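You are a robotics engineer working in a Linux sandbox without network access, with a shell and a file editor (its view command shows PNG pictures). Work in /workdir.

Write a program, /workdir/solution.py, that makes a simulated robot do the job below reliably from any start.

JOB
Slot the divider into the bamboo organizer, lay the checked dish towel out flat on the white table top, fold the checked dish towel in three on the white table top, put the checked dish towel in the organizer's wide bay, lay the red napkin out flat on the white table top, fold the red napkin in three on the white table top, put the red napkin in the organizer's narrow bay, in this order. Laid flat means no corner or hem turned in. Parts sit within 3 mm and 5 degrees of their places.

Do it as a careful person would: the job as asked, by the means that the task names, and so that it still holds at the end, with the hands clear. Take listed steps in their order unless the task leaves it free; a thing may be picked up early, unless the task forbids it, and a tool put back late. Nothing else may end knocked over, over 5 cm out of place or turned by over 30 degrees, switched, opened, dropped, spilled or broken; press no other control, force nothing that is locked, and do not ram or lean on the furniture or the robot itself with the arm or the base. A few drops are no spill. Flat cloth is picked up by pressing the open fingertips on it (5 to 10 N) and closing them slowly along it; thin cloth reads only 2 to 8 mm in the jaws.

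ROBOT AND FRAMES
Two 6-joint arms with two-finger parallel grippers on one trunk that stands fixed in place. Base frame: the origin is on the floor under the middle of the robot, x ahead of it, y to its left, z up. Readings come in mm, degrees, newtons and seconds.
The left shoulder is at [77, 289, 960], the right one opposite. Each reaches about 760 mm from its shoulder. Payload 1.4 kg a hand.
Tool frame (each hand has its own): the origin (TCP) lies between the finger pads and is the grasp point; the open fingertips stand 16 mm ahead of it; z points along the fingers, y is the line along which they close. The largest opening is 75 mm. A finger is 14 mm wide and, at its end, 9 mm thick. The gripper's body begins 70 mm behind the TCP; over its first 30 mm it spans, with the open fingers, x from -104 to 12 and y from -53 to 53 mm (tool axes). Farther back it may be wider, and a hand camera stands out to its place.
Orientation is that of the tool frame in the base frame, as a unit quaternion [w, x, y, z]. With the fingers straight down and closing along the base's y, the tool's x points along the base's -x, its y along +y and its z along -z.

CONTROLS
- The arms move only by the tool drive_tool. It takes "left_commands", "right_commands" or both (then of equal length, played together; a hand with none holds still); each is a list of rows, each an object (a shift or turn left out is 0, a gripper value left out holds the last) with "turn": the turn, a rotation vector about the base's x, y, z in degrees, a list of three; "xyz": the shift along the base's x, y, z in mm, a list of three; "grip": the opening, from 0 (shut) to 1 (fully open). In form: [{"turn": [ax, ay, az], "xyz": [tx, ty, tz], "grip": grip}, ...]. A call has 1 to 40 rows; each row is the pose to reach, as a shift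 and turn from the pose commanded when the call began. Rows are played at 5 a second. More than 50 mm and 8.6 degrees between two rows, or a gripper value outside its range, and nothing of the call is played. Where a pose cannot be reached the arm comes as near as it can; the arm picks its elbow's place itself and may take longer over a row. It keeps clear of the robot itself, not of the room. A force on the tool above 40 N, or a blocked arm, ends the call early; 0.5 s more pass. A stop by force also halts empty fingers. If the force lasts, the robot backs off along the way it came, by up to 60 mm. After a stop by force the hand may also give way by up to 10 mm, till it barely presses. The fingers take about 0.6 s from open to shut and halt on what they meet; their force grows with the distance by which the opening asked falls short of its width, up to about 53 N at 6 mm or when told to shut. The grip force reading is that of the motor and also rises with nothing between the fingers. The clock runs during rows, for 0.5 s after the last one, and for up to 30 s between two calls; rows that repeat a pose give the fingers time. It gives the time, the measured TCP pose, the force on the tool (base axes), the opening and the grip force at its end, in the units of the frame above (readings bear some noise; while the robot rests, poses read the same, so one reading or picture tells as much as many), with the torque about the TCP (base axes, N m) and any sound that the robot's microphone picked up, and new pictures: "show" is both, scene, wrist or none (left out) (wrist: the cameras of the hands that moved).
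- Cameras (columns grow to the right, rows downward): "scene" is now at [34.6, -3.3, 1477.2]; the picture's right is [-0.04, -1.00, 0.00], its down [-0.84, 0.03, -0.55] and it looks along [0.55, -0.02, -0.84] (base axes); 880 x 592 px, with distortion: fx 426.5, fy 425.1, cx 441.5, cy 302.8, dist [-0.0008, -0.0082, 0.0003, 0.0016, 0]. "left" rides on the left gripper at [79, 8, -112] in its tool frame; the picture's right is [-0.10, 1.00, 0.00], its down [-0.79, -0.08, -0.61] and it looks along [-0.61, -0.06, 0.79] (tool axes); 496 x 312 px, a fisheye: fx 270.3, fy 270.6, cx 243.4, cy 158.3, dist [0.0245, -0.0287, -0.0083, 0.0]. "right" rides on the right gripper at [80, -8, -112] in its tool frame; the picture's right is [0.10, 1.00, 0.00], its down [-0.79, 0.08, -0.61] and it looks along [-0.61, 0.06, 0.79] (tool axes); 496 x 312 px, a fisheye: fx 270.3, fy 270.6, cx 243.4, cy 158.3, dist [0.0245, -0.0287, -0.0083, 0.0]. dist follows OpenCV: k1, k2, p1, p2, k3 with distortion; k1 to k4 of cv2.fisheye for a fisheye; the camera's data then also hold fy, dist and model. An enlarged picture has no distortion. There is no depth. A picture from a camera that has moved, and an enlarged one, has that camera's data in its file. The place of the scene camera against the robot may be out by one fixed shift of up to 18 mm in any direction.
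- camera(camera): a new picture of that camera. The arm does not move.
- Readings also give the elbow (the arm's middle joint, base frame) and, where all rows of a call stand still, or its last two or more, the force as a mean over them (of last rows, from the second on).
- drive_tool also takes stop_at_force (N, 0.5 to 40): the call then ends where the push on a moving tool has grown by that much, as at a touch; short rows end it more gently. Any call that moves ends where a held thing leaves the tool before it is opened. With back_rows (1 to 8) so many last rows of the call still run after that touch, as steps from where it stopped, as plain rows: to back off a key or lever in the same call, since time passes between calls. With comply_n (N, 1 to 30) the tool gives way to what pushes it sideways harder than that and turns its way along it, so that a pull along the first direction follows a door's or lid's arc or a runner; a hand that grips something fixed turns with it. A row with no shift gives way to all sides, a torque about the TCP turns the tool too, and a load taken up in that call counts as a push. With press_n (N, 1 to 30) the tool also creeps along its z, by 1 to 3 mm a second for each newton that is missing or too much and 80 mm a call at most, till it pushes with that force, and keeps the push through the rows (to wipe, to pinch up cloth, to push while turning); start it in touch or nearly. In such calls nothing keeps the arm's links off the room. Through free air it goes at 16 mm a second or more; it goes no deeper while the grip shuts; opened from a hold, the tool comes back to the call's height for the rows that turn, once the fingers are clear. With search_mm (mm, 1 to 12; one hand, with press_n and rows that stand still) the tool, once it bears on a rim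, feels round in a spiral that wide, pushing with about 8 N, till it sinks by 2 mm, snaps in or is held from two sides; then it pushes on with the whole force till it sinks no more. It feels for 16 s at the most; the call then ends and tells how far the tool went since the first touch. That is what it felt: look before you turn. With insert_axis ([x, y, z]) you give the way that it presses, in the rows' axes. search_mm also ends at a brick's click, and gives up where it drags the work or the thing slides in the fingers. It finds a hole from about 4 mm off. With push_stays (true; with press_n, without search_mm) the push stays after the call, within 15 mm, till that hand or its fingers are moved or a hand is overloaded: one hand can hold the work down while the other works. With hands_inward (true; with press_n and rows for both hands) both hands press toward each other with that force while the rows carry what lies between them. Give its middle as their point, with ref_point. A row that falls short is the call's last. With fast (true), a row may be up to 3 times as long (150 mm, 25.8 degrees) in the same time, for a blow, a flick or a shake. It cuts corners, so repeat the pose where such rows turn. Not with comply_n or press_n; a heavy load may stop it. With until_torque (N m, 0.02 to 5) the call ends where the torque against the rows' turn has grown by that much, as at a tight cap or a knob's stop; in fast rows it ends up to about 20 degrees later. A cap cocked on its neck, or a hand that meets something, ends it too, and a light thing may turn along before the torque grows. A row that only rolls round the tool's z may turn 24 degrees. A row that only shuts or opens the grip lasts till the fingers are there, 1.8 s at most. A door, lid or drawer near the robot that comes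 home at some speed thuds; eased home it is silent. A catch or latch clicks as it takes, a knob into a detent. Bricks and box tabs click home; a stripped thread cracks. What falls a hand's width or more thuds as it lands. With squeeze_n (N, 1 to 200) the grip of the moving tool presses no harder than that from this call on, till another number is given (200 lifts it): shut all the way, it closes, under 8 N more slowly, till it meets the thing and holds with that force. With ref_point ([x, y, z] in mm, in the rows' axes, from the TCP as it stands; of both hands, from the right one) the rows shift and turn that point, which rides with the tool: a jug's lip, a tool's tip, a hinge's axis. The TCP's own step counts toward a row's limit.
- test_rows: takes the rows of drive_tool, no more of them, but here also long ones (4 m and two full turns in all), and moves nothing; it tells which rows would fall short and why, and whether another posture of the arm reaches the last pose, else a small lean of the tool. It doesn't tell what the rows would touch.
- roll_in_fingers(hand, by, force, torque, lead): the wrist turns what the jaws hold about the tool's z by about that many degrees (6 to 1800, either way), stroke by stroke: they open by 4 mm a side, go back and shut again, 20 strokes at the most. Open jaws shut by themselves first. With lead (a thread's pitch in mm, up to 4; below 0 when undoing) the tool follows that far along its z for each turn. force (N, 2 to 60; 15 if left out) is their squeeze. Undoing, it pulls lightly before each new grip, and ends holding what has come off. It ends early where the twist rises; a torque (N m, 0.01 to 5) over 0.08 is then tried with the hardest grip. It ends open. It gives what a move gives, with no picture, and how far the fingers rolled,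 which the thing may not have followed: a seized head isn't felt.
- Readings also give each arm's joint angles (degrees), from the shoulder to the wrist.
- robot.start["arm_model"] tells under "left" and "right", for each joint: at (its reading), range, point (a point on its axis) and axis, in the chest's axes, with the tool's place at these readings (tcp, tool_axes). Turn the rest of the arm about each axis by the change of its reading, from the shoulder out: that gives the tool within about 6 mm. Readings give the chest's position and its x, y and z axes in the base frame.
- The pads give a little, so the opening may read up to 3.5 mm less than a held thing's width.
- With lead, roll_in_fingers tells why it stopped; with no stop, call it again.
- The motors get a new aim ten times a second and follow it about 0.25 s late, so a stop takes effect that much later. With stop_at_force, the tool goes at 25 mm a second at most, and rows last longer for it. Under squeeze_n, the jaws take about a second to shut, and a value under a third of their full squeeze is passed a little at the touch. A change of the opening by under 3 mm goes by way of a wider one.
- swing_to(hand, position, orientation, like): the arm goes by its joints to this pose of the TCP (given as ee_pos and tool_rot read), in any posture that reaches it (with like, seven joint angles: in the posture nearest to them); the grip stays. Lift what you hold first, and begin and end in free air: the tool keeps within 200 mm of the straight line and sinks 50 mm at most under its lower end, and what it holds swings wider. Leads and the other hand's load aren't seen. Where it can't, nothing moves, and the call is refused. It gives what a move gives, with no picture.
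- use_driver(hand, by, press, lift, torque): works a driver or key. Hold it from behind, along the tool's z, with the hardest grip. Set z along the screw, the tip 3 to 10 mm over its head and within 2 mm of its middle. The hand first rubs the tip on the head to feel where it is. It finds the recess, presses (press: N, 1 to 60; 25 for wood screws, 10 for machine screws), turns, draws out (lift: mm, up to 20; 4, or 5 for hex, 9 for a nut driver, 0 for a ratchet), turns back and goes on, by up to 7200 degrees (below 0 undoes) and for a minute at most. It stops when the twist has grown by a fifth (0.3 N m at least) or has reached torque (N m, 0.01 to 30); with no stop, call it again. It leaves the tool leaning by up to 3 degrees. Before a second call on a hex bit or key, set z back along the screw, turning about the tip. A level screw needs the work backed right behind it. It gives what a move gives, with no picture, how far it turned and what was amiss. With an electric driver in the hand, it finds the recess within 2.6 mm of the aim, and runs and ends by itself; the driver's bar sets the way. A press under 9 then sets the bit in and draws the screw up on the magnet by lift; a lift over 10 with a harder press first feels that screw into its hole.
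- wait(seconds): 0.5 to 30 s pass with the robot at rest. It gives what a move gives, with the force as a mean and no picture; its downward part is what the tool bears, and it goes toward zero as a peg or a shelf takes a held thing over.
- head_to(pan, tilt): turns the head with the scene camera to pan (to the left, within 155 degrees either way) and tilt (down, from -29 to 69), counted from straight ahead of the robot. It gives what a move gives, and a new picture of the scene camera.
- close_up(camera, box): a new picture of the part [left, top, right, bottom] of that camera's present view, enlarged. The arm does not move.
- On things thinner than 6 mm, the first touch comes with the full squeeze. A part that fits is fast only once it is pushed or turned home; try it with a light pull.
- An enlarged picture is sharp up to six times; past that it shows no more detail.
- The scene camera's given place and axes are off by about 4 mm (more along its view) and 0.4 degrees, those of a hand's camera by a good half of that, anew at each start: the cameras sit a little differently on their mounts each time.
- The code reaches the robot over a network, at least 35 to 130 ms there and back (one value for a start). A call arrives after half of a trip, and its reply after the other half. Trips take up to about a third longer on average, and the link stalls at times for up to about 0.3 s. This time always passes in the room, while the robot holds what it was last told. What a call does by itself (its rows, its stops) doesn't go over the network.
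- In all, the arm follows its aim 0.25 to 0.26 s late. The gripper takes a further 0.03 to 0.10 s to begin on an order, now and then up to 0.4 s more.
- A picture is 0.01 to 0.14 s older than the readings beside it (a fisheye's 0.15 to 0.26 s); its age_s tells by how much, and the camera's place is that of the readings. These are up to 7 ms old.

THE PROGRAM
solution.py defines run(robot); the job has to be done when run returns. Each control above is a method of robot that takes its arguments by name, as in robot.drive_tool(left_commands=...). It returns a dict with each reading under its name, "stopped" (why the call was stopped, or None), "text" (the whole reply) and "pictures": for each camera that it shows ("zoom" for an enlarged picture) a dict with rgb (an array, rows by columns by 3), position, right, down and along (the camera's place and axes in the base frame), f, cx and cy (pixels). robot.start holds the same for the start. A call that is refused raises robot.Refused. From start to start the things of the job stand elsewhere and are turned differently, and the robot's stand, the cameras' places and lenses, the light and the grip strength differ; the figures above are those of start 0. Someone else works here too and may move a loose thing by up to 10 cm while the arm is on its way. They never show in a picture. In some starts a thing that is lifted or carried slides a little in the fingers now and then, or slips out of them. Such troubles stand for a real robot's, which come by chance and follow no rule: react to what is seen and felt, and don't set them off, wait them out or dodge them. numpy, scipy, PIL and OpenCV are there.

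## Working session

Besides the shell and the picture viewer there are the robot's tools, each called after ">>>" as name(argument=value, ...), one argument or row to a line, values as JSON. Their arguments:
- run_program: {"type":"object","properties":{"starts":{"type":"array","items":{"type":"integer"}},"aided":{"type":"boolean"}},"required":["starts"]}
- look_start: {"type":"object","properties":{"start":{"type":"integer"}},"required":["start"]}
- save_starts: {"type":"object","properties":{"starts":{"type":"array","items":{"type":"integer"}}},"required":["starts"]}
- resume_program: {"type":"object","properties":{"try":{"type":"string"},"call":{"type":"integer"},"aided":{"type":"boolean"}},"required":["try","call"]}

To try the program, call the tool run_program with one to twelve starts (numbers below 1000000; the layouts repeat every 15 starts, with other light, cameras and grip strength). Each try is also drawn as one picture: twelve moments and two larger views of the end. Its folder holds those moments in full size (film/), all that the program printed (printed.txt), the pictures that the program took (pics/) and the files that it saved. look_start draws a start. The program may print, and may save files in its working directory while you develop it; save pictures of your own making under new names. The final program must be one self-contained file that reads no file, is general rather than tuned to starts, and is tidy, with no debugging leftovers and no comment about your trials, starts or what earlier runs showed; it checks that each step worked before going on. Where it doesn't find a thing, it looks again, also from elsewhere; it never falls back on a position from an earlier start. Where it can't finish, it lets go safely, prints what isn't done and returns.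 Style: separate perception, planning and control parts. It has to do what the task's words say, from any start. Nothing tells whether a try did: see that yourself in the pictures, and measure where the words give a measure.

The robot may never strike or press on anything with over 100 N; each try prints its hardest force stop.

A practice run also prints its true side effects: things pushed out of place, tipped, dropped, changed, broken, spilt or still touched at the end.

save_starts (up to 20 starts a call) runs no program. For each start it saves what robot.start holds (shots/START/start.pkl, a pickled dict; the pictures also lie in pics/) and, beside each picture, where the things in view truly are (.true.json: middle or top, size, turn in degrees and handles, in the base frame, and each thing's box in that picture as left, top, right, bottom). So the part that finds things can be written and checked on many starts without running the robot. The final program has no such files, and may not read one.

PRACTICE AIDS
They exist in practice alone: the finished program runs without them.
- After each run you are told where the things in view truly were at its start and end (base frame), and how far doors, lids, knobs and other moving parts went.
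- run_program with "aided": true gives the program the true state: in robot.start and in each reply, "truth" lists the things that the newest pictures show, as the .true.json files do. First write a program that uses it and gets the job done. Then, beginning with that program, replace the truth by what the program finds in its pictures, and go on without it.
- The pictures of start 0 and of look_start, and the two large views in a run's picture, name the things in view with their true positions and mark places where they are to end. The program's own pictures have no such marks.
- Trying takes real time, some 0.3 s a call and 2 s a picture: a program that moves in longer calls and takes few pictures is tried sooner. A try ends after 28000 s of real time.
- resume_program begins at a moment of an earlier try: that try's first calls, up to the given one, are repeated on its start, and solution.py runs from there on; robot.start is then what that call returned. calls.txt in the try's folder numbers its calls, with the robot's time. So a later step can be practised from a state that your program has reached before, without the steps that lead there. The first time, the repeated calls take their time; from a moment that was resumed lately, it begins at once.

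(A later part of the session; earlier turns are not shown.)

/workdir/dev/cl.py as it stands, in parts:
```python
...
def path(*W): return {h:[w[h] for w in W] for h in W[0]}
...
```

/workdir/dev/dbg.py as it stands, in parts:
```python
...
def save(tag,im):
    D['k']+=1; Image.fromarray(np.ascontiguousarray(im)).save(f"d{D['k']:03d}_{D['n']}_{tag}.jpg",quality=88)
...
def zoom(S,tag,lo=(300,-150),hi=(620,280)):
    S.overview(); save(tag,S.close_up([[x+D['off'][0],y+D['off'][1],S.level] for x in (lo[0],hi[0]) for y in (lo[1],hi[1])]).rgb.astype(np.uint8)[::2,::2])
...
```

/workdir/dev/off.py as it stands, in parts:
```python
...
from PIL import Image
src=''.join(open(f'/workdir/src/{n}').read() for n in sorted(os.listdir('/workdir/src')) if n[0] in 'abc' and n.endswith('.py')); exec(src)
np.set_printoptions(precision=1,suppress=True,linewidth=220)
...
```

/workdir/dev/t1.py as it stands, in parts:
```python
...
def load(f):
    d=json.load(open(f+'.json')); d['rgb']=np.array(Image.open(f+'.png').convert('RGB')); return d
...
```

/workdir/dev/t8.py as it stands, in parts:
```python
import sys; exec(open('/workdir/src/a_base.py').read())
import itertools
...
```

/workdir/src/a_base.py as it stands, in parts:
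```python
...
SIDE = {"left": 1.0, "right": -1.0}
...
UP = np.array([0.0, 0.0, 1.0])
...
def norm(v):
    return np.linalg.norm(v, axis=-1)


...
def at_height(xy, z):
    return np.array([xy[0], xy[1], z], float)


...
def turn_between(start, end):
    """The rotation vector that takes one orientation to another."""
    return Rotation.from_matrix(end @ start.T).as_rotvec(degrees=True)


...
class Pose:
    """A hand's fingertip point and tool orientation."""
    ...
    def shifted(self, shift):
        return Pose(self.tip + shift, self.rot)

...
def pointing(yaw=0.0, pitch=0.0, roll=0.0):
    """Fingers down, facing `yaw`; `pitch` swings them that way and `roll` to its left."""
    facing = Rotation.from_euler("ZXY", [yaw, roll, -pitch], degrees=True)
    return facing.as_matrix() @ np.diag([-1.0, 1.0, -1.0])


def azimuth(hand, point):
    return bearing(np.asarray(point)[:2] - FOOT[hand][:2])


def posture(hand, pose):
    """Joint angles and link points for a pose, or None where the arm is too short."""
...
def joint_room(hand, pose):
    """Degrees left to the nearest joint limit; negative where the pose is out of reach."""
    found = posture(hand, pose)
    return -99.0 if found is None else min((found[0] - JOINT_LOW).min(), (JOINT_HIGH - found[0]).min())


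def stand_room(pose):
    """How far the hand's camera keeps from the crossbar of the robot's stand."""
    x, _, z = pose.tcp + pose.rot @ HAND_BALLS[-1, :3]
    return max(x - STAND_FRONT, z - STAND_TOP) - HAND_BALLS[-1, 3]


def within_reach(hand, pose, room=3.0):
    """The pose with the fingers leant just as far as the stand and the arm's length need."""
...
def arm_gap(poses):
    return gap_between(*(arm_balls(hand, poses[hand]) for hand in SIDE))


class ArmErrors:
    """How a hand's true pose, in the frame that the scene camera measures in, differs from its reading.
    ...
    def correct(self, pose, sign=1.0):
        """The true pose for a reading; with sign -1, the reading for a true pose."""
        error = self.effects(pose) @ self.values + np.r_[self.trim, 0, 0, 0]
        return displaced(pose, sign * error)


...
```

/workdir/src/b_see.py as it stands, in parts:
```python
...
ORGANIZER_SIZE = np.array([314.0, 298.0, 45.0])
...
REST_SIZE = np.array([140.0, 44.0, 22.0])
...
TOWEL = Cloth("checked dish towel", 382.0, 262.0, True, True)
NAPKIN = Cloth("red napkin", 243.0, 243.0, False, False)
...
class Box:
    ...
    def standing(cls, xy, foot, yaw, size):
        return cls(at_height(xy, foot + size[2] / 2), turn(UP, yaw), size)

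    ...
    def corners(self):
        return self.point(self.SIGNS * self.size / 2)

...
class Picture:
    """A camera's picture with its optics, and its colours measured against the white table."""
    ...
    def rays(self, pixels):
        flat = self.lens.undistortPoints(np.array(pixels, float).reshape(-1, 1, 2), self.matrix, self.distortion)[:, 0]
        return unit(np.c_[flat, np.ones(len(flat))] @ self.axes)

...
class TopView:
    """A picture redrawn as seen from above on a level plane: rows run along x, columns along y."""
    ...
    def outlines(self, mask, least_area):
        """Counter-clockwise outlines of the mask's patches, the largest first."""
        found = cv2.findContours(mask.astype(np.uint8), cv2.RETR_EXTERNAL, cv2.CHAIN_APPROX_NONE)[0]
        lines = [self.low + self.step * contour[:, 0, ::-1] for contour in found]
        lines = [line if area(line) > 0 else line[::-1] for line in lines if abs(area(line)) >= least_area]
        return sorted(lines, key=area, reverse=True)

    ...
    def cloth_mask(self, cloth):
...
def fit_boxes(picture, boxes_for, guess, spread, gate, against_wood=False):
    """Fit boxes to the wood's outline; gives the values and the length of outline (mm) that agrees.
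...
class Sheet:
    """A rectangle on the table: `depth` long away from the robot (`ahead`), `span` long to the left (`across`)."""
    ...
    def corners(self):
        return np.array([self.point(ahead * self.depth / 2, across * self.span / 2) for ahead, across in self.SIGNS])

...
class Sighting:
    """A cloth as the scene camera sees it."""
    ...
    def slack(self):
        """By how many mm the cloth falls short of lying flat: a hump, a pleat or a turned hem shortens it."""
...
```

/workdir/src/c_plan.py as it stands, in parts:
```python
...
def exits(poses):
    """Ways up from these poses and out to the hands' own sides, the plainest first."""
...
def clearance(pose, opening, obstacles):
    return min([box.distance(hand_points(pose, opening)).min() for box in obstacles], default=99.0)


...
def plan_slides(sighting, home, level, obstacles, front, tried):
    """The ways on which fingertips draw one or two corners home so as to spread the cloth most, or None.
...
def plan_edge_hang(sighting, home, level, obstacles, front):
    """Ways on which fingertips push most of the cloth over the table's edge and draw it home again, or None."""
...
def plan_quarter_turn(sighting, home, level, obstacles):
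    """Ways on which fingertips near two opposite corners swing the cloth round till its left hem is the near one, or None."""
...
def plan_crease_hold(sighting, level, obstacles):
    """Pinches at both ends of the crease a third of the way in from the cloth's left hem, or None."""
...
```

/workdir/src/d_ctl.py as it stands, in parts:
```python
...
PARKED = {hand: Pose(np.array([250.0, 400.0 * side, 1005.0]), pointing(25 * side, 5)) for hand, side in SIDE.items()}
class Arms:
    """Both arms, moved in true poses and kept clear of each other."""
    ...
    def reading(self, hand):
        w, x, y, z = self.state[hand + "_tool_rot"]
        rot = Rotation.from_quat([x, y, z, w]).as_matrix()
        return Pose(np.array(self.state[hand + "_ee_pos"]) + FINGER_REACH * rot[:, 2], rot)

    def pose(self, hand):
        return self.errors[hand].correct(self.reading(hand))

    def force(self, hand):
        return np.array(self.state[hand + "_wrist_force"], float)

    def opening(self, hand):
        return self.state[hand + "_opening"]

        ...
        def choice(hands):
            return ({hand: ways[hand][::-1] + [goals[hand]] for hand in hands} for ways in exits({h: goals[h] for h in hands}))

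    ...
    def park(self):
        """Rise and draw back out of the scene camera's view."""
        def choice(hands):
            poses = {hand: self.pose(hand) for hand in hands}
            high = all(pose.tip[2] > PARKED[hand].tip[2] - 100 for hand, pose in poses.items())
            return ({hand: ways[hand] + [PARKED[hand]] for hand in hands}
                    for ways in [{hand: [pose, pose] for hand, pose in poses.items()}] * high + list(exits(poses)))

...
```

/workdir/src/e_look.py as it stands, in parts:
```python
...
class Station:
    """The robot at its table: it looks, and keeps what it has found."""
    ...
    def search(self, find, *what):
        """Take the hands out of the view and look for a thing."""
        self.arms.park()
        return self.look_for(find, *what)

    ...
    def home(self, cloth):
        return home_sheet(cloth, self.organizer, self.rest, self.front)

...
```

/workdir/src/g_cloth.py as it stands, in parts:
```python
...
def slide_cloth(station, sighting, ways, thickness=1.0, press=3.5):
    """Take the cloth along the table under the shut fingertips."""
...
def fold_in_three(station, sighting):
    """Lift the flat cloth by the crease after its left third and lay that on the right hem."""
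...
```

View /workdir/runs/048_start3007/film.png

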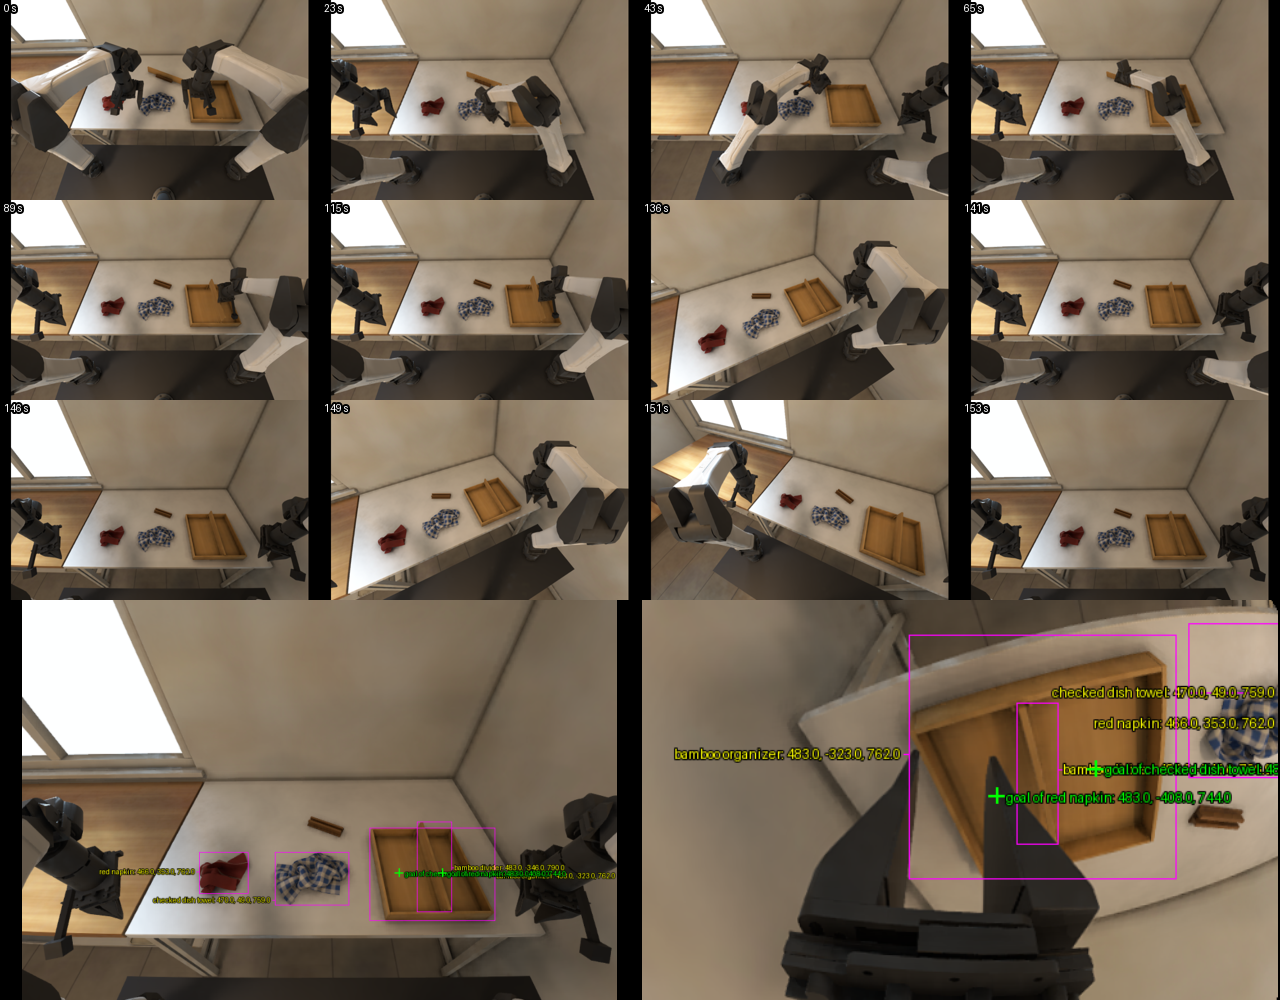

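View /workdir/runs/048_start3005/film.png

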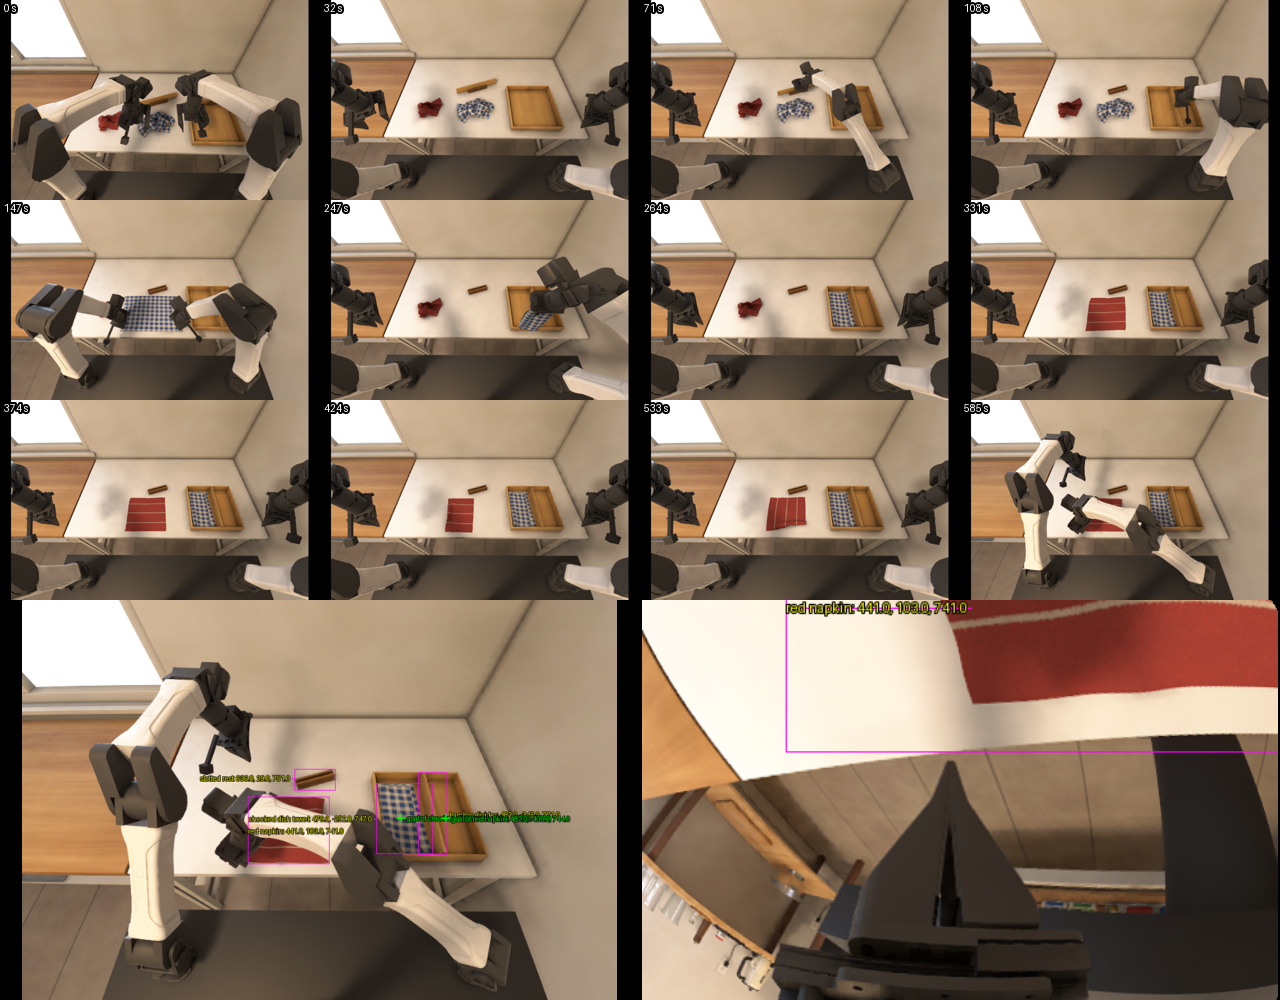

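```bash
cd /workdir; cat > dev/pp.py <<'E'
import sys,glob,os,re
from PIL import Image, ImageDraw
# pp.py run start regex from to cols w h : sheet of the program's own pictures
run,s,rx=sys.argv[1:4]; a,b,cols,w,h=map(int,sys.argv[4:9])
fs=[f for f in sorted(glob.glob(f'/workdir/runs/{run}_start{s}/pics/*.png')) if re.search(rx,os.path.basename(f)) and a<=int(os.path.basename(f).split('_')[0])<=b]
S=Image.new('RGB',(cols*w,h*((len(fs)+cols-1)//cols))); D=ImageDraw.Draw(S)
for k,f in enumerate(fs):
    im=Image.open(f); r=min(w/im.width,h/im.height); S.paste(im.resize((int(im.width*r),int(im.height*r)),Image.LANCZOS),(k%cols*w,k//cols*h)); D.text((k%cols*w+1,k//cols*h),os.path.basename(f)[:-4],fill=(0,255,0))
S.save('/workdir/dev/s.png'); print(S.size)
E
sed -n '46,112p' runs/048_start3007/calls.txt | awk '{printf "%s:%s:%s ", $1,$2,substr($4,1,5)}'; python3 dev/pp.py 048 3007 zoom 55 140 4 330 300
```

```text
46:56.3:drive 47:59.3:drive 48:59.4:camer 49:59.5:camer 50:59.6:close 51:59.7:camer 52:59.9:close 53:65.0:drive 54:65.1:camer 55:65.2:close 56:67.7:drive 57:68.7:drive 58:70.4:drive 59:71.6:drive 60:73.8:drive 61:76.6:drive 62:80.5:drive 63:80.6:camer 64:80.7:close 65:82.8:drive 66:84.1:drive 67:85.7:drive 68:88.3:drive 69:89.3:wait 70:89.4:camer 71:89.5:close 72:91.0:drive 73:91.9:drive 74:94.7:drive 75:96.5:drive 76:99.1:drive 77:100.4:drive 78:104.2:drive 79:106.2:drive 80:106.2:camer 81:106.4:close 82:108.4:drive 83:109.8:drive 84:111.4:drive 85:113.9:drive 86:115.0:wait 87:115.0:camer 88:115.2:close 89:116.6:drive 90:117.6:drive 91:120.4:drive 92:122.0:drive 93:124.5:drive 94:125.9:drive 95:127.4:drive 96:129.4:drive 97:131.0:drive 98:133.8:drive 99:133.8:camer 100:134.0:close 101:134.1:close 102:135.6:head_ 103:135.7:camer 104:135.8:close 105:135.9:close 106:137.7:head_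 107:137.8:camer 108:138.0:close 109:138.2:close 110:139.7:head_ 111:139.7:camer 112:139.9:close (1320, 1200)
```

View /workdir/dev/s.png

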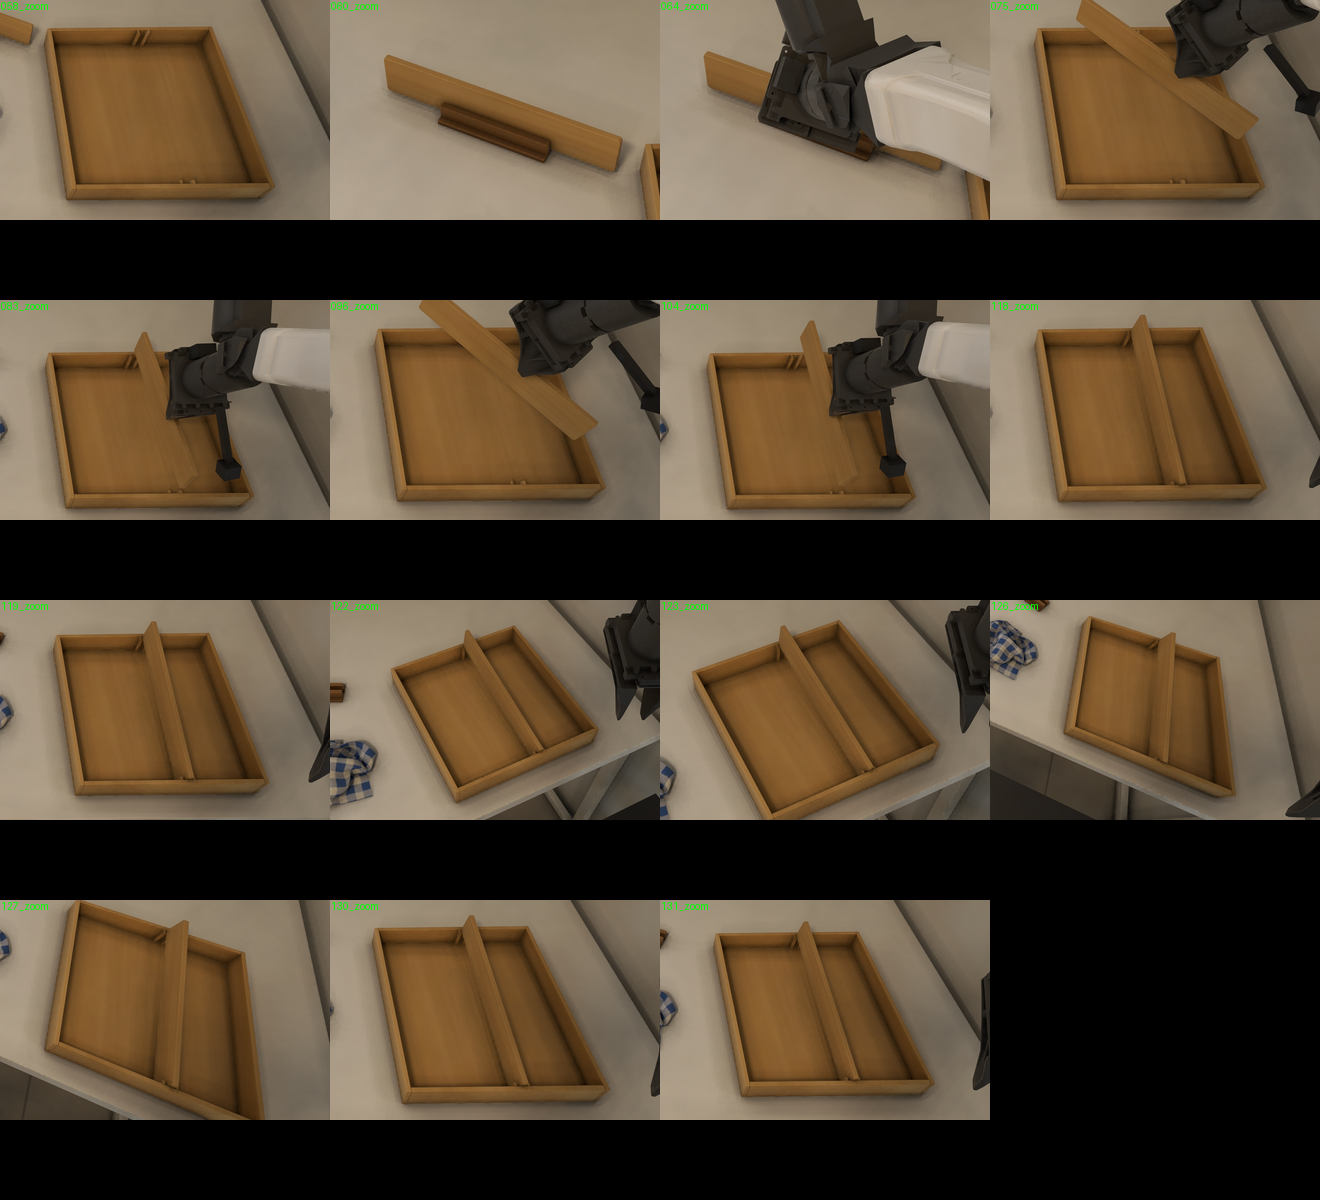

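```bash
cd /workdir; sed -n '195,391p' runs/048_start3005/calls.txt | awk '{printf "%s:%d%s ", $1,$2,substr($4,1,2)}'; python3 dev/pp.py 048 3005 zoom 250 500 6 220 150
```

```text
195:292wa 196:292ca 197:292ca 198:293dr 199:294dr 200:296dr 201:297dr 202:300dr 203:301dr 204:305dr 205:305ca 206:305cl 207:310dr 208:311dr 209:312dr 210:314wa 211:314ca 212:314ca 213:315dr 214:316dr 215:318dr 216:319dr 217:325dr 218:327dr 219:331dr 220:331ca 221:331cl 222:335dr 223:337dr 224:338dr 225:339dr 226:341wa 227:341ca 228:341ca 229:342dr 230:343dr 231:345dr 232:346dr 233:348dr 234:349dr 235:353dr 236:353ca 237:353cl 238:357dr 239:359dr 240:360dr 241:362wa 242:362ca 243:362ca 244:363dr 245:364dr 246:366dr 247:367dr 248:369dr 249:370dr 250:374dr 251:374ca 252:374cl 253:379dr 254:380dr 255:382dr 256:383wa 257:383ca 258:383ca 259:391dr 260:392dr 261:394dr 262:395dr 263:396dr 264:398dr 265:402dr 266:402ca 267:402cl 268:402cl 269:403ca 270:403cl 271:407dr 272:408dr 273:410dr 274:411wa 275:411ca 276:411ca 277:413dr 278:414dr 279:415dr 280:417dr 281:419dr 282:420dr 283:424dr 284:424ca 285:424cl 286:429dr 287:430dr 288:432dr 289:433wa 290:433ca 291:433ca 292:436dr 293:437dr 294:441dr 295:441ca 296:442cl 297:446dr 298:447dr 299:448dr 300:450wa 301:450ca 302:450ca 303:451dr 304:452dr 305:454dr 306:455dr 307:459dr 308:460dr 309:464dr 310:464ca 311:465cl 312:470dr 313:471dr 314:472dr 315:473wa 316:474ca 317:474ca 318:477dr 319:478dr 320:483dr 321:483ca 322:483cl 323:488dr 324:489dr 325:490dr 326:492wa 327:492ca 328:492ca 329:493dr 330:494dr 331:496dr 332:497dr 333:501dr 334:502dr 335:506dr 336:506ca 337:507cl 338:511dr 339:512dr 340:513dr 341:515dr 342:516wa 343:516ca 344:517ca 345:518dr 346:519dr 347:520dr 348:522dr 349:527dr 350:528dr 351:532dr 352:532ca 353:533cl 354:538dr 355:539dr 356:540dr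 357:542wa 358:542ca 359:542ca 360:543dr 361:544dr 362:546dr 363:547dr 364:551dr 365:552dr 366:557dr 367:557ca 368:557cl 369:564dr 370:565dr 371:567dr 372:568wa 373:568ca 374:568ca 375:570dr 376:571dr 377:572dr 378:574dr 379:576dr 380:577dr 381:578dr 382:579dr 383:581dr 384:581dr 385:582dr 386:583dr 387:584dr 388:585dr (1320, 450)
```

View /workdir/dev/s.png

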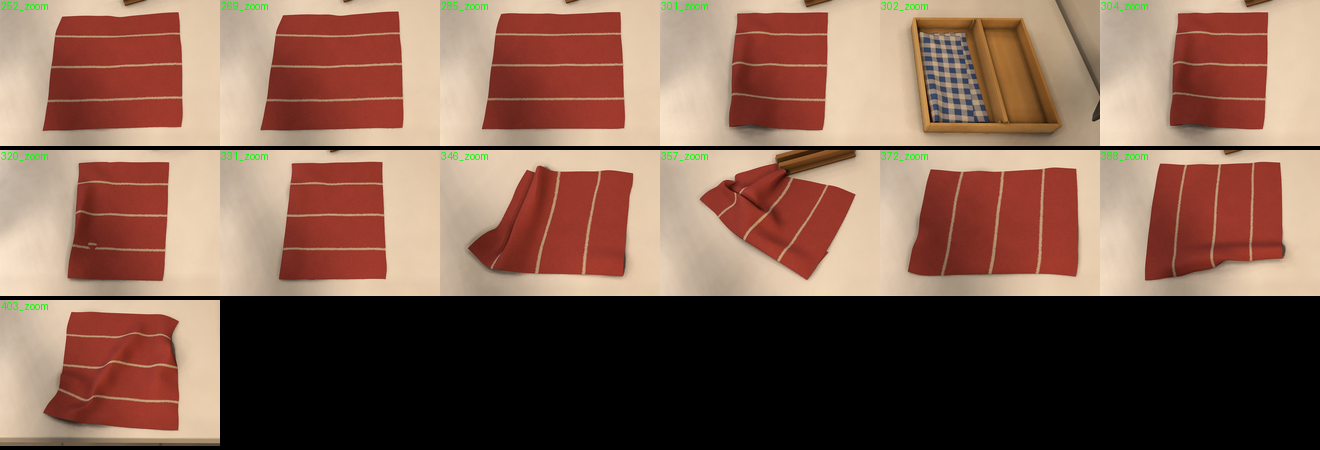

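```bash
cd /workdir; sed -n '150,175p;253,266p' runs/048_start3005/calls.txt | awk '{printf "%s:%s%s ", $1,$2,substr($4,1,2)}'; echo; cat > dev/mock.py <<'E'
import os,sys,pickle,time,glob,json
from PIL import Image
src=''.join(open(f'/workdir/src/{n}').read() for n in sorted(os.listdir('/workdir/src')) if n.endswith('.py'))
exec('\n'.join(l for l in src.split('\n') if not l.endswith('# dev')))
np.set_printoptions(precision=1,suppress=True,linewidth=220)
class Mock:
    class Refused(Exception): pass
    def __init__(s):
        s.P={h:PARKED[h] for h in SIDE}; s.open={h:75. for h in SIDE}; s.start=s.reply(); s.bad=[]; s.gap=99; s.rows=0; s.low=None; s.clear=99; s.obs=[]
    def reply(s):
        d=dict(stopped=None,text='',time=0)
        for h,p in s.P.items():
            x,y,z,w=Rotation.from_matrix(p.rot).as_quat(); d.update({h+'_ee_pos':p.tcp,h+'_tool_rot':[w,x,y,z],h+'_wrist_force':[0,0,9],h+'_opening':s.open[h]})
        return d
    def wait(s,seconds): return s.reply()
    def drive_tool(s,left_commands=None,right_commands=None,**o):
        C={h:c for h,c in (('left',left_commands),('right',right_commands)) if c}; O=dict(s.P)
        for i in range(len(next(iter(C.values())))):
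            s.rows+=1
            for h,c in C.items():
                rot=Rotation.from_rotvec(c[i]['turn'],degrees=True).as_matrix()@O[h].rot; p=Pose(O[h].tcp+c[i]['xyz']+16*rot[:,2],rot)
                if norm(p.tcp-s.P[h].tcp)>50 or norm(turn_between(p.rot,s.P[h].rot))>8.6: s.bad.append((h,'step'))
                if joint_room(h,p)<-0.5:
                    f=posture(h,p); s.bad.append((h,p.tip,None if f is None else f[0]))
                s.P[h]=p
                if 'grip' in c[i]: s.open[h]=max(c[i]['grip']*75,1)
                q=s.true(h); s.clear=min(s.clear,clearance(q,s.open[h],s.obs))
            s.gap=min(s.gap,arm_gap({h:s.true(h) for h in SIDE}))
        if 'press_n' in o:
            for h in C: s.P[h]=s.P[h].shifted(UP*(740-s.true(h).tip[2]))
        return s.reply()
    def true(s,h): return s.S.arms.errors[h].correct(s.P[h])
ERR=[pickle.load(open(f,'rb'))['err'] for f in sorted(glob.glob('/workdir/runs/04[67]*/s0.pkl'))]
def station(rng,rest=None):
    R=Mock(); S=Station(R); R.S=S; S.front=295.; S.slot=-1; S.organizer=Box.standing([485-rng.uniform(0,8),-322],740,0,ORGANIZER_SIZE)
    x,y,yaw=rest or (rng.uniform(608,720),rng.uniform(-60,60),rng.uniform(65,115)); S.rest=Box.standing([x,y],740,yaw,REST_SIZE); R.obs=S.obstacles
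    e=ERR[rng.integers(len(ERR))]
    for h in SIDE:
        S.arms.errors[h].values=e[h]['values'].copy(); S.arms.errors[h].values[6:9]=rng.normal(0,5,3)*[1,1,0.5]
    return R,S
def quad(cloth,c):
    line=np.vstack([np.linspace(c[i],c[(i+1)%len(c)],100) for i in range(len(c))]); return Sighting(cloth,None,line)
def match_views(*a): return np.zeros(2),0.9
Arms.hand_picture=lambda s,h:None
E
cat > dev/m1.py <<'E'
exec(open('dev/mock.py').read())
rng=np.random.default_rng(int(sys.argv[1]))
for k in range(int(sys.argv[2])):
    R,S=station(rng,[(610,18,91),(633,25,111),None][k%3]); cloth=(TOWEL,NAPKIN)[k//3%2]; home=S.home(cloth)
    sh=Sheet(home.centre+rng.normal(0,5,2),rng.normal(0,1.5),cloth.width,cloth.length); s=quad(cloth,sh.corners()); t=time.time()
    p=plan_crease_hold(s,740,S.obstacles)
    try: fold_in_three(S,s); S.arms.park(); r='ok'
    except Setback as e: r=str(e)
    print(k,cloth.name[:3],S.rest.centre[:2],sh.centre,p and {h:(int(q.spot[0]),int(q.yaw),int(q.pitch)) for h,q in p.items()},r,'gap %.0f clear %.0f'%(R.gap,R.clear),len(R.bad),R.bad[:1],'%.1fs'%(time.time()-t))
E
python3 dev/m1.py 0 24
```

```text
150:215.2cl 151:215.4cl 152:219.7dr 153:220.9dr 154:222.3dr 155:223.7wa 156:223.8ca 157:225.6dr 158:226.8dr 159:229.2dr 160:231.6dr 161:233.3dr 162:239.0dr 163:239.1ca 164:239.3cl 165:243.2dr 166:247.2dr 167:247.3ca 168:247.5cl 169:254.6dr 170:255.9dr 171:258.1dr 172:262.8dr 173:262.8ca 174:263.0cl 175:263.2cl 253:379.2dr 254:380.7dr 255:382.1dr 256:383.5wa 257:383.6ca 258:383.7ca 259:391.5dr 260:392.9dr 261:394.9dr 262:395.7dr 263:396.6dr 264:398.0dr 265:402.5dr 266:402.6ca 
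0 che [610.  18.] [434.3  52.7] {'left': (555, 0, 14), 'right': (321, 0, 14)} ok gap 15 clear 14 0 [] 0.6s
1 che [633.  25.] [440.4  64.2] {'left': (560, 0, 32), 'right': (326, 0, 20)} ok gap 24 clear 22 0 [] 0.6s
2 che [683.1  17.7] [450.2  61.7] {'left': (569, 0, 26), 'right': (334, 0, 26)} ok gap 24 clear 60 0 [] 0.6s
3 red [610.  18.] [448.2  97.7] {'left': (559, 0, 26), 'right': (343, 0, 32)} ok gap 20 clear 16 0 [] 0.5s
4 red [633.  25.] [444.8  87.3] {'left': (555, 0, 26), 'right': (339, 0, 32)} ok gap 21 clear 25 0 [] 0.5s
5 red [697.2 -32.3] [449.4 100.4] {'left': (559, 0, 26), 'right': (343, 0, 32)} ok gap 21 clear 99 0 [] 0.5s
6 che [610.  18.] [442.5  59.2] {'left': (559, 3, 26), 'right': (325, 3, 20)} ok gap 15 clear 9 0 [] 0.6s
7 che [633.  25.] [444.8  55.2] {'left': (561, 2, 32), 'right': (328, 2, 20)} ok gap 23 clear 18 0 [] 0.6s
8 che [704.7  57.7] [455.9  58.2] {'left': (578, -1, 26), 'right': (343, -1, 26)} ok gap 24 clear 61 0 [] 0.6s
9 red [610.  18.] [442.   93.4] {'left': (553, 0, 32), 'right': (337, 0, 26)} ok gap 23 clear 24 0 [] 0.5s
10 red [633.  25.] [441.9  86.6] {'left': (553, 0, 32), 'right': (337, 0, 26)} ok gap 22 clear 28 0 [] 0.5s
11 red [622.  -25.4] [441.4  99. ] {'left': (551, 2, 32), 'right': (335, 2, 26)} ok gap 15 clear 30 0 [] 0.5s
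12 che [610.  18.] [436.   49.5] {'left': (557, 0, 26), 'right': (322, 0, 20)} ok gap 20 clear 20 0 [] 0.6s
13 che [633.  25.] [430.9  60.5] {'left': (551, 0, 14), 'right': (316, 0, 14)} ok gap 18 clear 22 0 [] 0.5s
14 che [662.8  57.2] [455.6  64.3] {'left': (575, 0, 26), 'right': (341, 0, 26)} ok gap 24 clear 38 0 [] 0.6s
15 red [610.  18.] [440.3  92.7] {'left': (551, -1, 32), 'right': (335, -1, 26)} ok gap 23 clear 29 0 [] 0.5s
16 red [633.  25.] [431.8  87.2] {'left': (541, 1, 14), 'right': (326, 1, 20)} ok gap 15 clear 30 0 [] 0.5s
17 red [694.5  57.4] [445.1  97.8] {'left': (557, 0, 26), 'right': (340, 0, 32)} ok gap 22 clear 97 0 [] 0.5s
18 che [610.  18.] [436.8  61.8] {'left': (557, 0, 26), 'right': (322, 0, 20)} ok gap 13 clear 20 0 [] 0.6s
19 che [633.  25.] [435.9  65.8] {'left': (555, 1, 14), 'right': (320, 1, 14)} ok gap 20 clear 22 0 [] 0.6s
20 che [696.4 -48.9] [435.5  53.3] {'left': (554, 1, 14), 'right': (318, 1, 14)} ok gap 23 clear 52 0 [] 0.6s
21 red [610.  18.] [439.9  87.6] {'left': (550, 0, 32), 'right': (335, 0, 26)} ok gap 22 clear 28 0 [] 0.5s
22 red [633.  25.] [453.2  90.2] {'left': (565, 0, 26), 'right': (349, 0, 32)} ok gap 20 clear 19 0 [] 0.5s
23 red [653.6 -60. ] [437.6  87.1] {'left': (549, -1, 32), 'right': (333, -1, 26)} ok gap 23 clear 60 0 [] 0.5s
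```

```bash
cd /workdir; cat > dev/m2.py <<'E'
exec(open('dev/mock.py').read())
def load(f):
    d=json.load(open(f.replace('.png','.json'))); d['rgb']=np.array(Image.open(f).convert('RGB')); return Picture(d)
for s in (3006,3000):
    fs=sorted(glob.glob(f'runs/048_start{s}/pics/*zoom.png'))
    p=load(fs[0]); v,ag=fit_boxes(p,lambda v:[Box.standing(v[:2],v[3],v[2],ORGANIZER_SIZE)],[485,-322,0,740],[20,20,5,15],30); print(s,v,ag); z=v[3]+1
    p=load(fs[-1]); r=p.rays([[0,0],[879,0],[0,586],[879,586]]); q=p.origin+r*((z-p.origin[2])/r[:,2])[:,None]; V=TopView(p,q.min(0),q.max(0),z)
    g=Sighting(TOWEL,V,V.outlines(V.cloth_mask(TOWEL),1500)[0]); print(g.sheet,g.slack())
    off=np.r_[v[:2]-[485,-322],v[3]-740]; rest=Box.standing(np.array([610,18] if s==3006 else [633,25])+off[:2],v[3],91 if s==3006 else 111,REST_SIZE)
    P=plan_crease_hold(g,v[3],[rest]); print(P); G={h:P[h].pose(v[3]+22) for h in P}; print(arm_gap(G),{h:(stand_room(G[h]),joint_room(h,G[h])) for h in G})
    for w in exits(G): print([round(arm_gap({h:within_reach(h,w[h][i]) for h in w})) for i in (0,1)])
E
python3 dev/m2.py; grep -c . runs/048_start3000/calls.txt; sed -n '140,345p' runs/048_start3000/calls.txt | awk '{printf "%s:%d%s ", $1,$2,substr($4,1,2)}'|cut -c1-900
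```

```text
3006 [ 496.5 -317.9   -0.1  735. ] 945.2621790890282
Sheet(centre=array([449.5,  64.4]), yaw=np.float64(-0.9528897270765246), depth=np.float64(265.88944402099446), span=np.float64(382.8005780589648)) 5.114419995526468
{'left': Pinch(spot=array([570.5, 126.2]), yaw=np.float64(-0.9528897270765246), pitch=np.float64(26.0), cost=np.float64(0.0064)), 'right': Pinch(spot=array([334.6, 130.1]), yaw=np.float64(-0.9528897270765246), pitch=np.float64(26.0), cost=np.float64(0.0064))}
38.882815313275344 {'left': (np.float64(245.83489733349785), np.float64(43.379397749255304)), 'right': (np.float64(9.978075157957107), np.float64(41.24054772367644))}
[23, 23]
[23, 43]
[35, 35]
[35, 49]
3000 [ 494.3 -322.9    0.2  742.7] 1173.659561504347
Sheet(centre=array([440.4,  58.5]), yaw=np.float64(-0.5574187508581712), depth=np.float64(267.51281839362457), span=np.float64(384.522454865564)) 3.921078067412969
{'left': Pinch(spot=array([563.7, 121.4]), yaw=np.float64(-0.5574187508581712), pitch=np.float64(26.0), cost=np.float64(0.0064)), 'right': Pinch(spot=array([323.2, 123.8]), yaw=np.float64(-0.5574187508581712), pitch=np.float64(20.0), cost=np.float64(0.1024))}
30.66358580075996 {'left': (np.float64(239.04874874931824), np.float64(44.95616737779298)), 'right': (np.float64(7.718825749430607), np.float64(37.59114199961681))}
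[28, 28]
[28, 52]
[29, 29]
[29, 43]
345
140:188cl 141:194dr 142:199dr 143:199ca 144:199cl 145:199cl 146:199ca 147:199cl 148:203dr 149:204dr 150:206dr 151:207dr 152:208wa 153:208ca 154:209ca 155:210dr 156:211dr 157:214dr 158:214ca 159:214cl 160:220dr 161:225dr 162:225ca 163:225cl 164:225cl 165:225ca 166:226cl 167:229dr 168:230dr 169:232dr 170:233wa 171:233ca 172:233ca 173:235dr 174:236dr 175:239dr 176:239ca 177:239cl 178:244dr 179:249dr 180:249ca 181:249cl 182:250cl 183:250ca 184:250cl 185:254dr 186:255dr 187:256dr 188:258wa 189:258ca 190:258ca 191:259dr 192:260dr 193:263dr 194:263ca 195:264cl 196:269dr 197:274dr 198:274ca 199:274cl 200:274cl 201:274ca 202:274cl 203:278dr 204:279dr 205:281dr 206:282dr 207:283wa 208:284ca 209:284ca 210:285dr 211:286dr 212:289dr 213:289ca 214:290cl 215:295dr 216:300dr 217:300ca 218:300cl 219:300cl 220:300ca 221:300cl 222:304dr 223:305dr 224:307dr 225:308wa 226:308ca 227:308ca 228:309dr 229:311dr 
```

```bash
cd /workdir; cat runs/*/log.txt 2>/dev/null | grep '  !' | sed -E 's/^\[[0-9]+ t=[0-9]+\] +! //; s/-?[0-9]+(\.[0-9]+)?/N/g' | sort | uniq -c | sort -rn | head -24 | cut -c1-200; grep -l 'SETBACK' runs/04[4-7]*/log.txt | xargs grep -h SETBACK | sed -E 's/^\[[0-9]+ t=[0-9]+\] //' | sort | uniq -c; python3 - <<'E'
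import pickle,glob,numpy as np
np.set_printoptions(precision=1,suppress=True,linewidth=200)
for f in sorted(glob.glob('/workdir/runs/047*/s0.pkl')):
    d=pickle.load(open(f,'rb')); print(d['off'],*[d['err'][h]['values'][:9] for h in ('left','right')])
E
```

```text
     50 right hand out of reach, approached as far as the arm can: row N (row N: the arm would meet the robot's body; short by N mm and N degrees)
     28 stopped in row N (right hand): the held thing left the tool; the commanded pose is now the measured one
     19 stopped in row N (right hand): the force on the tool passed its limit at N N (the readings are from after the stop); the commanded pose is now the measured one
     19 stopped in row N (left hand): the held thing left the tool; the commanded pose is now the measured one
     15 right hand out of reach, approached as far as the arm can: row N (row N: the arm would meet the other arm; short by N mm and N degrees)
     15 left hand out of reach, approached as far as the arm can: row N (row N: the arm would meet the other arm; short by N mm and N degrees)
     14 left hand out of reach, approached as far as the arm can: row N (row N: the arm would meet the robot's body; short by N mm and N degrees)
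     10 right hand out of reach, approached as far as the arm can: row N (row N: the arm can't take that pose from this posture; short by N mm and N degrees)
      5 left hand out of reach, approached as far as the arm can: row N (row N: the arm can't take that pose from this posture; short by N mm and N degrees)
      4 left hand out of reach, approached as far as the arm can: row N (row N: the arm is stretched; short by N mm and N degrees)
      3 stopped in row N (left hand): the force on the tool passed its limit at N N (the readings are from after the stop); the commanded pose is now the measured one
      2 stopped in row N (right hand): the arm was blocked (arm near the robot's body); the commanded pose is now the measured one
      1 the right forearm leant on something, up to N N
      1 the left forearm leant on something, up to N N
      1 left hand out of reach, approached as far as the arm can: row N (row N: joint N at its end (N is at the shoulder); short by N mm and N degrees)
      1 SETBACK stopped in row 10 (right hand): the force on the tool passed its limit at 40 N (the readings are from after the stop); the commanded pose is now the measured one
      8 SETBACK the divider is not in view
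      1 SETBACK the fingers meet nothing below them
      1 SETBACK the red napkin does not lie flat
[-9.8 -3.3  7.6] [ -1.    0.1  -0.   -2.7   0.5   2.5 -10.9   2.    9.8] [ 0.2 -0.1 -0.2  0.5 -0.6 -0.6 -4.4 -2.   7.6]
[-12.  -12.3  13.5] [ -0.4   0.3  -0.    4.3   2.1   4.9   1.4 -11.8  13.1] [ -0.2   0.   -0.2   4.2   0.3  -0.    5.9 -10.5  11.9]
[ 3.1  8.2 12.3] [-0.3  0.2  0.1  0.9  0.5  1.2 10.6  6.8 13.1] [-0.1 -0.  -0.1 -0.3  0.3 -0.8  4.7  6.4 12.9]
[0.5 2.1 4.6] [ 0.5  0.3  0.   4.1 -1.4  0.8 18.2  5.1  4.5] [ 1.1  0.  -0.1  4.3 -1.   0.1 20.1 -1.7  4.8]
[9.  7.9 4.7] [ 0.2  0.1  0.  -0.  -1.4  1.2 13.8 11.2  5.2] [ 0.1 -0.1 -0.2 -2.  -1.1 -1.   1.1 11.4  6.9]
[-3.   7.2  2. ] [-0.5  0.2  0.   0.1  0.4 -0.   2.4 10.   3.9] [ 0.1 -0.1 -0.2 -0.9  0.9  4.5 -6.3 -0.5  2.9]
[-1.2 -1.9 -4.3] [ 0.4  0.3  0.   2.9  0.   0.7  6.5 -0.4 -3.8] [  0.4  -0.   -0.1  -3.5  -0.3   0.3 -13.7  -4.4  -0.5]
[-5.1 -5.3  9.1] [-0.   0.1  0.   3.  -1.9 -6.  15.1  7.6  8.2] [-0.  -0.1 -0.2 -0.2 -1.1  2.  -0.  -2.3  9.3]
```

```bash
cd /workdir; python3 - <<'E'
s=open('dev/mock.py').read()
a=s.index('ERR=['); b=s.index('def quad')
s=s[:a]+'''ERR=[pickle.load(open(f,'rb')) for f in sorted(glob.glob('/workdir/runs/04[67]*/s0.pkl'))]
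def station(rng,rest=None,shift=3):
    R=Mock(); S=Station(R); R.S=S; S.front=295.; S.slot=-1; S.organizer=Box.standing([485-rng.uniform(0,8),-322],740,0,ORGANIZER_SIZE)
    x,y,yaw=rest or (rng.uniform(608,720),rng.uniform(-60,60),rng.uniform(65,115)); S.rest=Box.standing([x,y],740,yaw,REST_SIZE); R.obs=S.obstacles
    sh=rng.normal(0,shift,3)
    for h in SIDE:
        d=ERR[rng.integers(len(ERR))]; S.arms.errors[h].values=d['err'][h]['values'].copy(); S.arms.errors[h].values[6:9]+=sh-d['off']
    return R,S
'''+s[b:]
open('dev/mock.py','w').write(s)
E
cat > dev/m3.py <<'E'
exec(open('dev/mock.py').read())
for d in ERR:
    o=[]
    for h in SIDE:
        e=ArmErrors(h); e.values=d['err'][h]['values']; sp=np.array([430,80*SIDE[h]]); p=Pose(at_height(sp,740),pointing(azimuth(h,sp),10)); o.append(e.correct(p).tip-p.tip-d['off'])
    print(d['off'],*o,np.mean(o,0))
E
python3 dev/m3.py
cat > dev/m4.py <<'E'
exec(open('dev/mock.py').read())
rng=np.random.default_rng(int(sys.argv[1])); N=Counter()
for k in range(int(sys.argv[2])):
    R,S=station(rng); cloth=(TOWEL,NAPKIN)[k%2]; home=S.home(cloth); mess=rng.choice([10,25,50])
    sh=Sheet(home.centre+rng.normal(0,mess,2)+[0,rng.choice([0,0,150])*(k%2)],rng.normal(0,mess/2),cloth.width*(1-mess/200),cloth.length*(1-mess/200)); c=sh.corners()+rng.normal(0,mess/2,(4,2)); c[:,0]=c[:,0].clip(295,580); c[:,1]=c[:,1].clip(-160,560); s=quad(cloth,c); t=time.time()
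    kind=['slide','slide','hang','turn'][k//2%4]
    if kind=='turn' and cloth is TOWEL: continue
    sc=(740,S.obstacles)
    w=plan_slides(s,home,*sc,295,Counter()) if kind=='slide' else plan_edge_hang(s,home,*sc,295) if kind=='hang' else plan_quarter_turn(s,home,*sc)
    if w is None: N[kind+' none']+=1; continue
    r='ok'; st='slide'
    try: slide_cloth(S,s,w); st='park'; S.arms.park()
    except Setback as e: r=st+': '+str(e)
    N[kind+' '+r+' bad'*bool(R.bad)]+=1
    if r!='ok' or R.bad or R.clear<0: print(k,cloth.name[:3],kind,{h:(w[h][0].tip[:2],w[h][-1].tip[:2]) for h in w},r,'gap %.0f clear %.0f'%(R.gap,R.clear),len(R.bad),R.bad[:1])
print(N)
E
timeout 500 python3 dev/m4.py 0 200 | sed 's/array//g' | cut -c1-260 | tail -30
```

```text
[ 0.2 -7.4  2.2] [1.2 2.8 1.6] [ 3.  -3.4  0.2] [ 2.1 -0.3  0.9]
[4.  1.9 5.9] [-0.9 13.7 -2. ] [  2.3 -11.   -0.1] [ 0.7  1.4 -1. ]
[-9.   5.  -0.7] [3.7 2.7 1.8] [ 1.8 -0.7  0.6] [2.8 1.  1.2]
[-15.7   5.9  -7. ] [3.6 4.7 0.6] [ 2.7 -5.9 -0.2] [ 3.1 -0.6  0.2]
[13.  -3.2 -2.8] [-2.8  6.4 -0.5] [ 7.1 -1.5  0.6] [2.1 2.5 0. ]
[-9.8 -3.3  7.6] [ 6.4 -4.1  1.5] [5.8 0.9 1.2] [ 6.1 -1.6  1.3]
[-12.  -12.3  13.5] [-0.7 17.6 -2.7] [ 3.1 -7.4 -1. ] [ 1.2  5.1 -1.8]
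[ 3.1  8.2 12.3] [ 2.8  1.7 -0.4] [ 3.9 -0.6  1.2] [3.4 0.6 0.4]
[0.5 2.1 4.6] [ 0.5 13.3 -2.2] [ 1.1 -8.8  0.3] [ 0.8  2.2 -0.9]
[9.  7.9 4.7] [ 3.   1.9 -0.1] [3.8 6.5 3.7] [3.4 4.2 1.8]
[-3.   7.2  2. ] [2.6 2.  0.2] [-1.6  2.   2.2] [0.5 2.  1.2]
[-1.2 -1.9 -4.3] [-3.  12.3 -1.7] [1.7 9.  4.9] [-0.7 10.6  1.6]
[-5.1 -5.3  9.1] [ 2.3 11.1 -1.6] [9.  2.9 1.5] [ 5.7  7.  -0. ]
11 red slide {'left': (([456.6, 200.1]), ([556.9, -17.7])), 'right': (([313.1, 284.6]), ([325.3, 239. ]))} slide: the arms find no way past each other gap 99 clear 99 0 []
33 red slide {'left': (([512.2,  55.7]), ([557. , -16.2])), 'right': (([337.8, 119.6]), ([334.5, -13.1]))} slide: the arms find no way past each other gap 99 clear 99 0 []
73 red slide {'left': (([400.6,  97.6]), ([557. , -16.2])), 'right': (([323. , 276.3]), ([323. , 276.3]))} slide: the arms find no way past each other gap 99 clear 99 0 []
Counter({'slide ok': 97, 'hang ok': 44, 'turn ok': 24, 'hang none': 6, 'slide slide: the arms find no way past each other': 3, 'turn none': 1})
```

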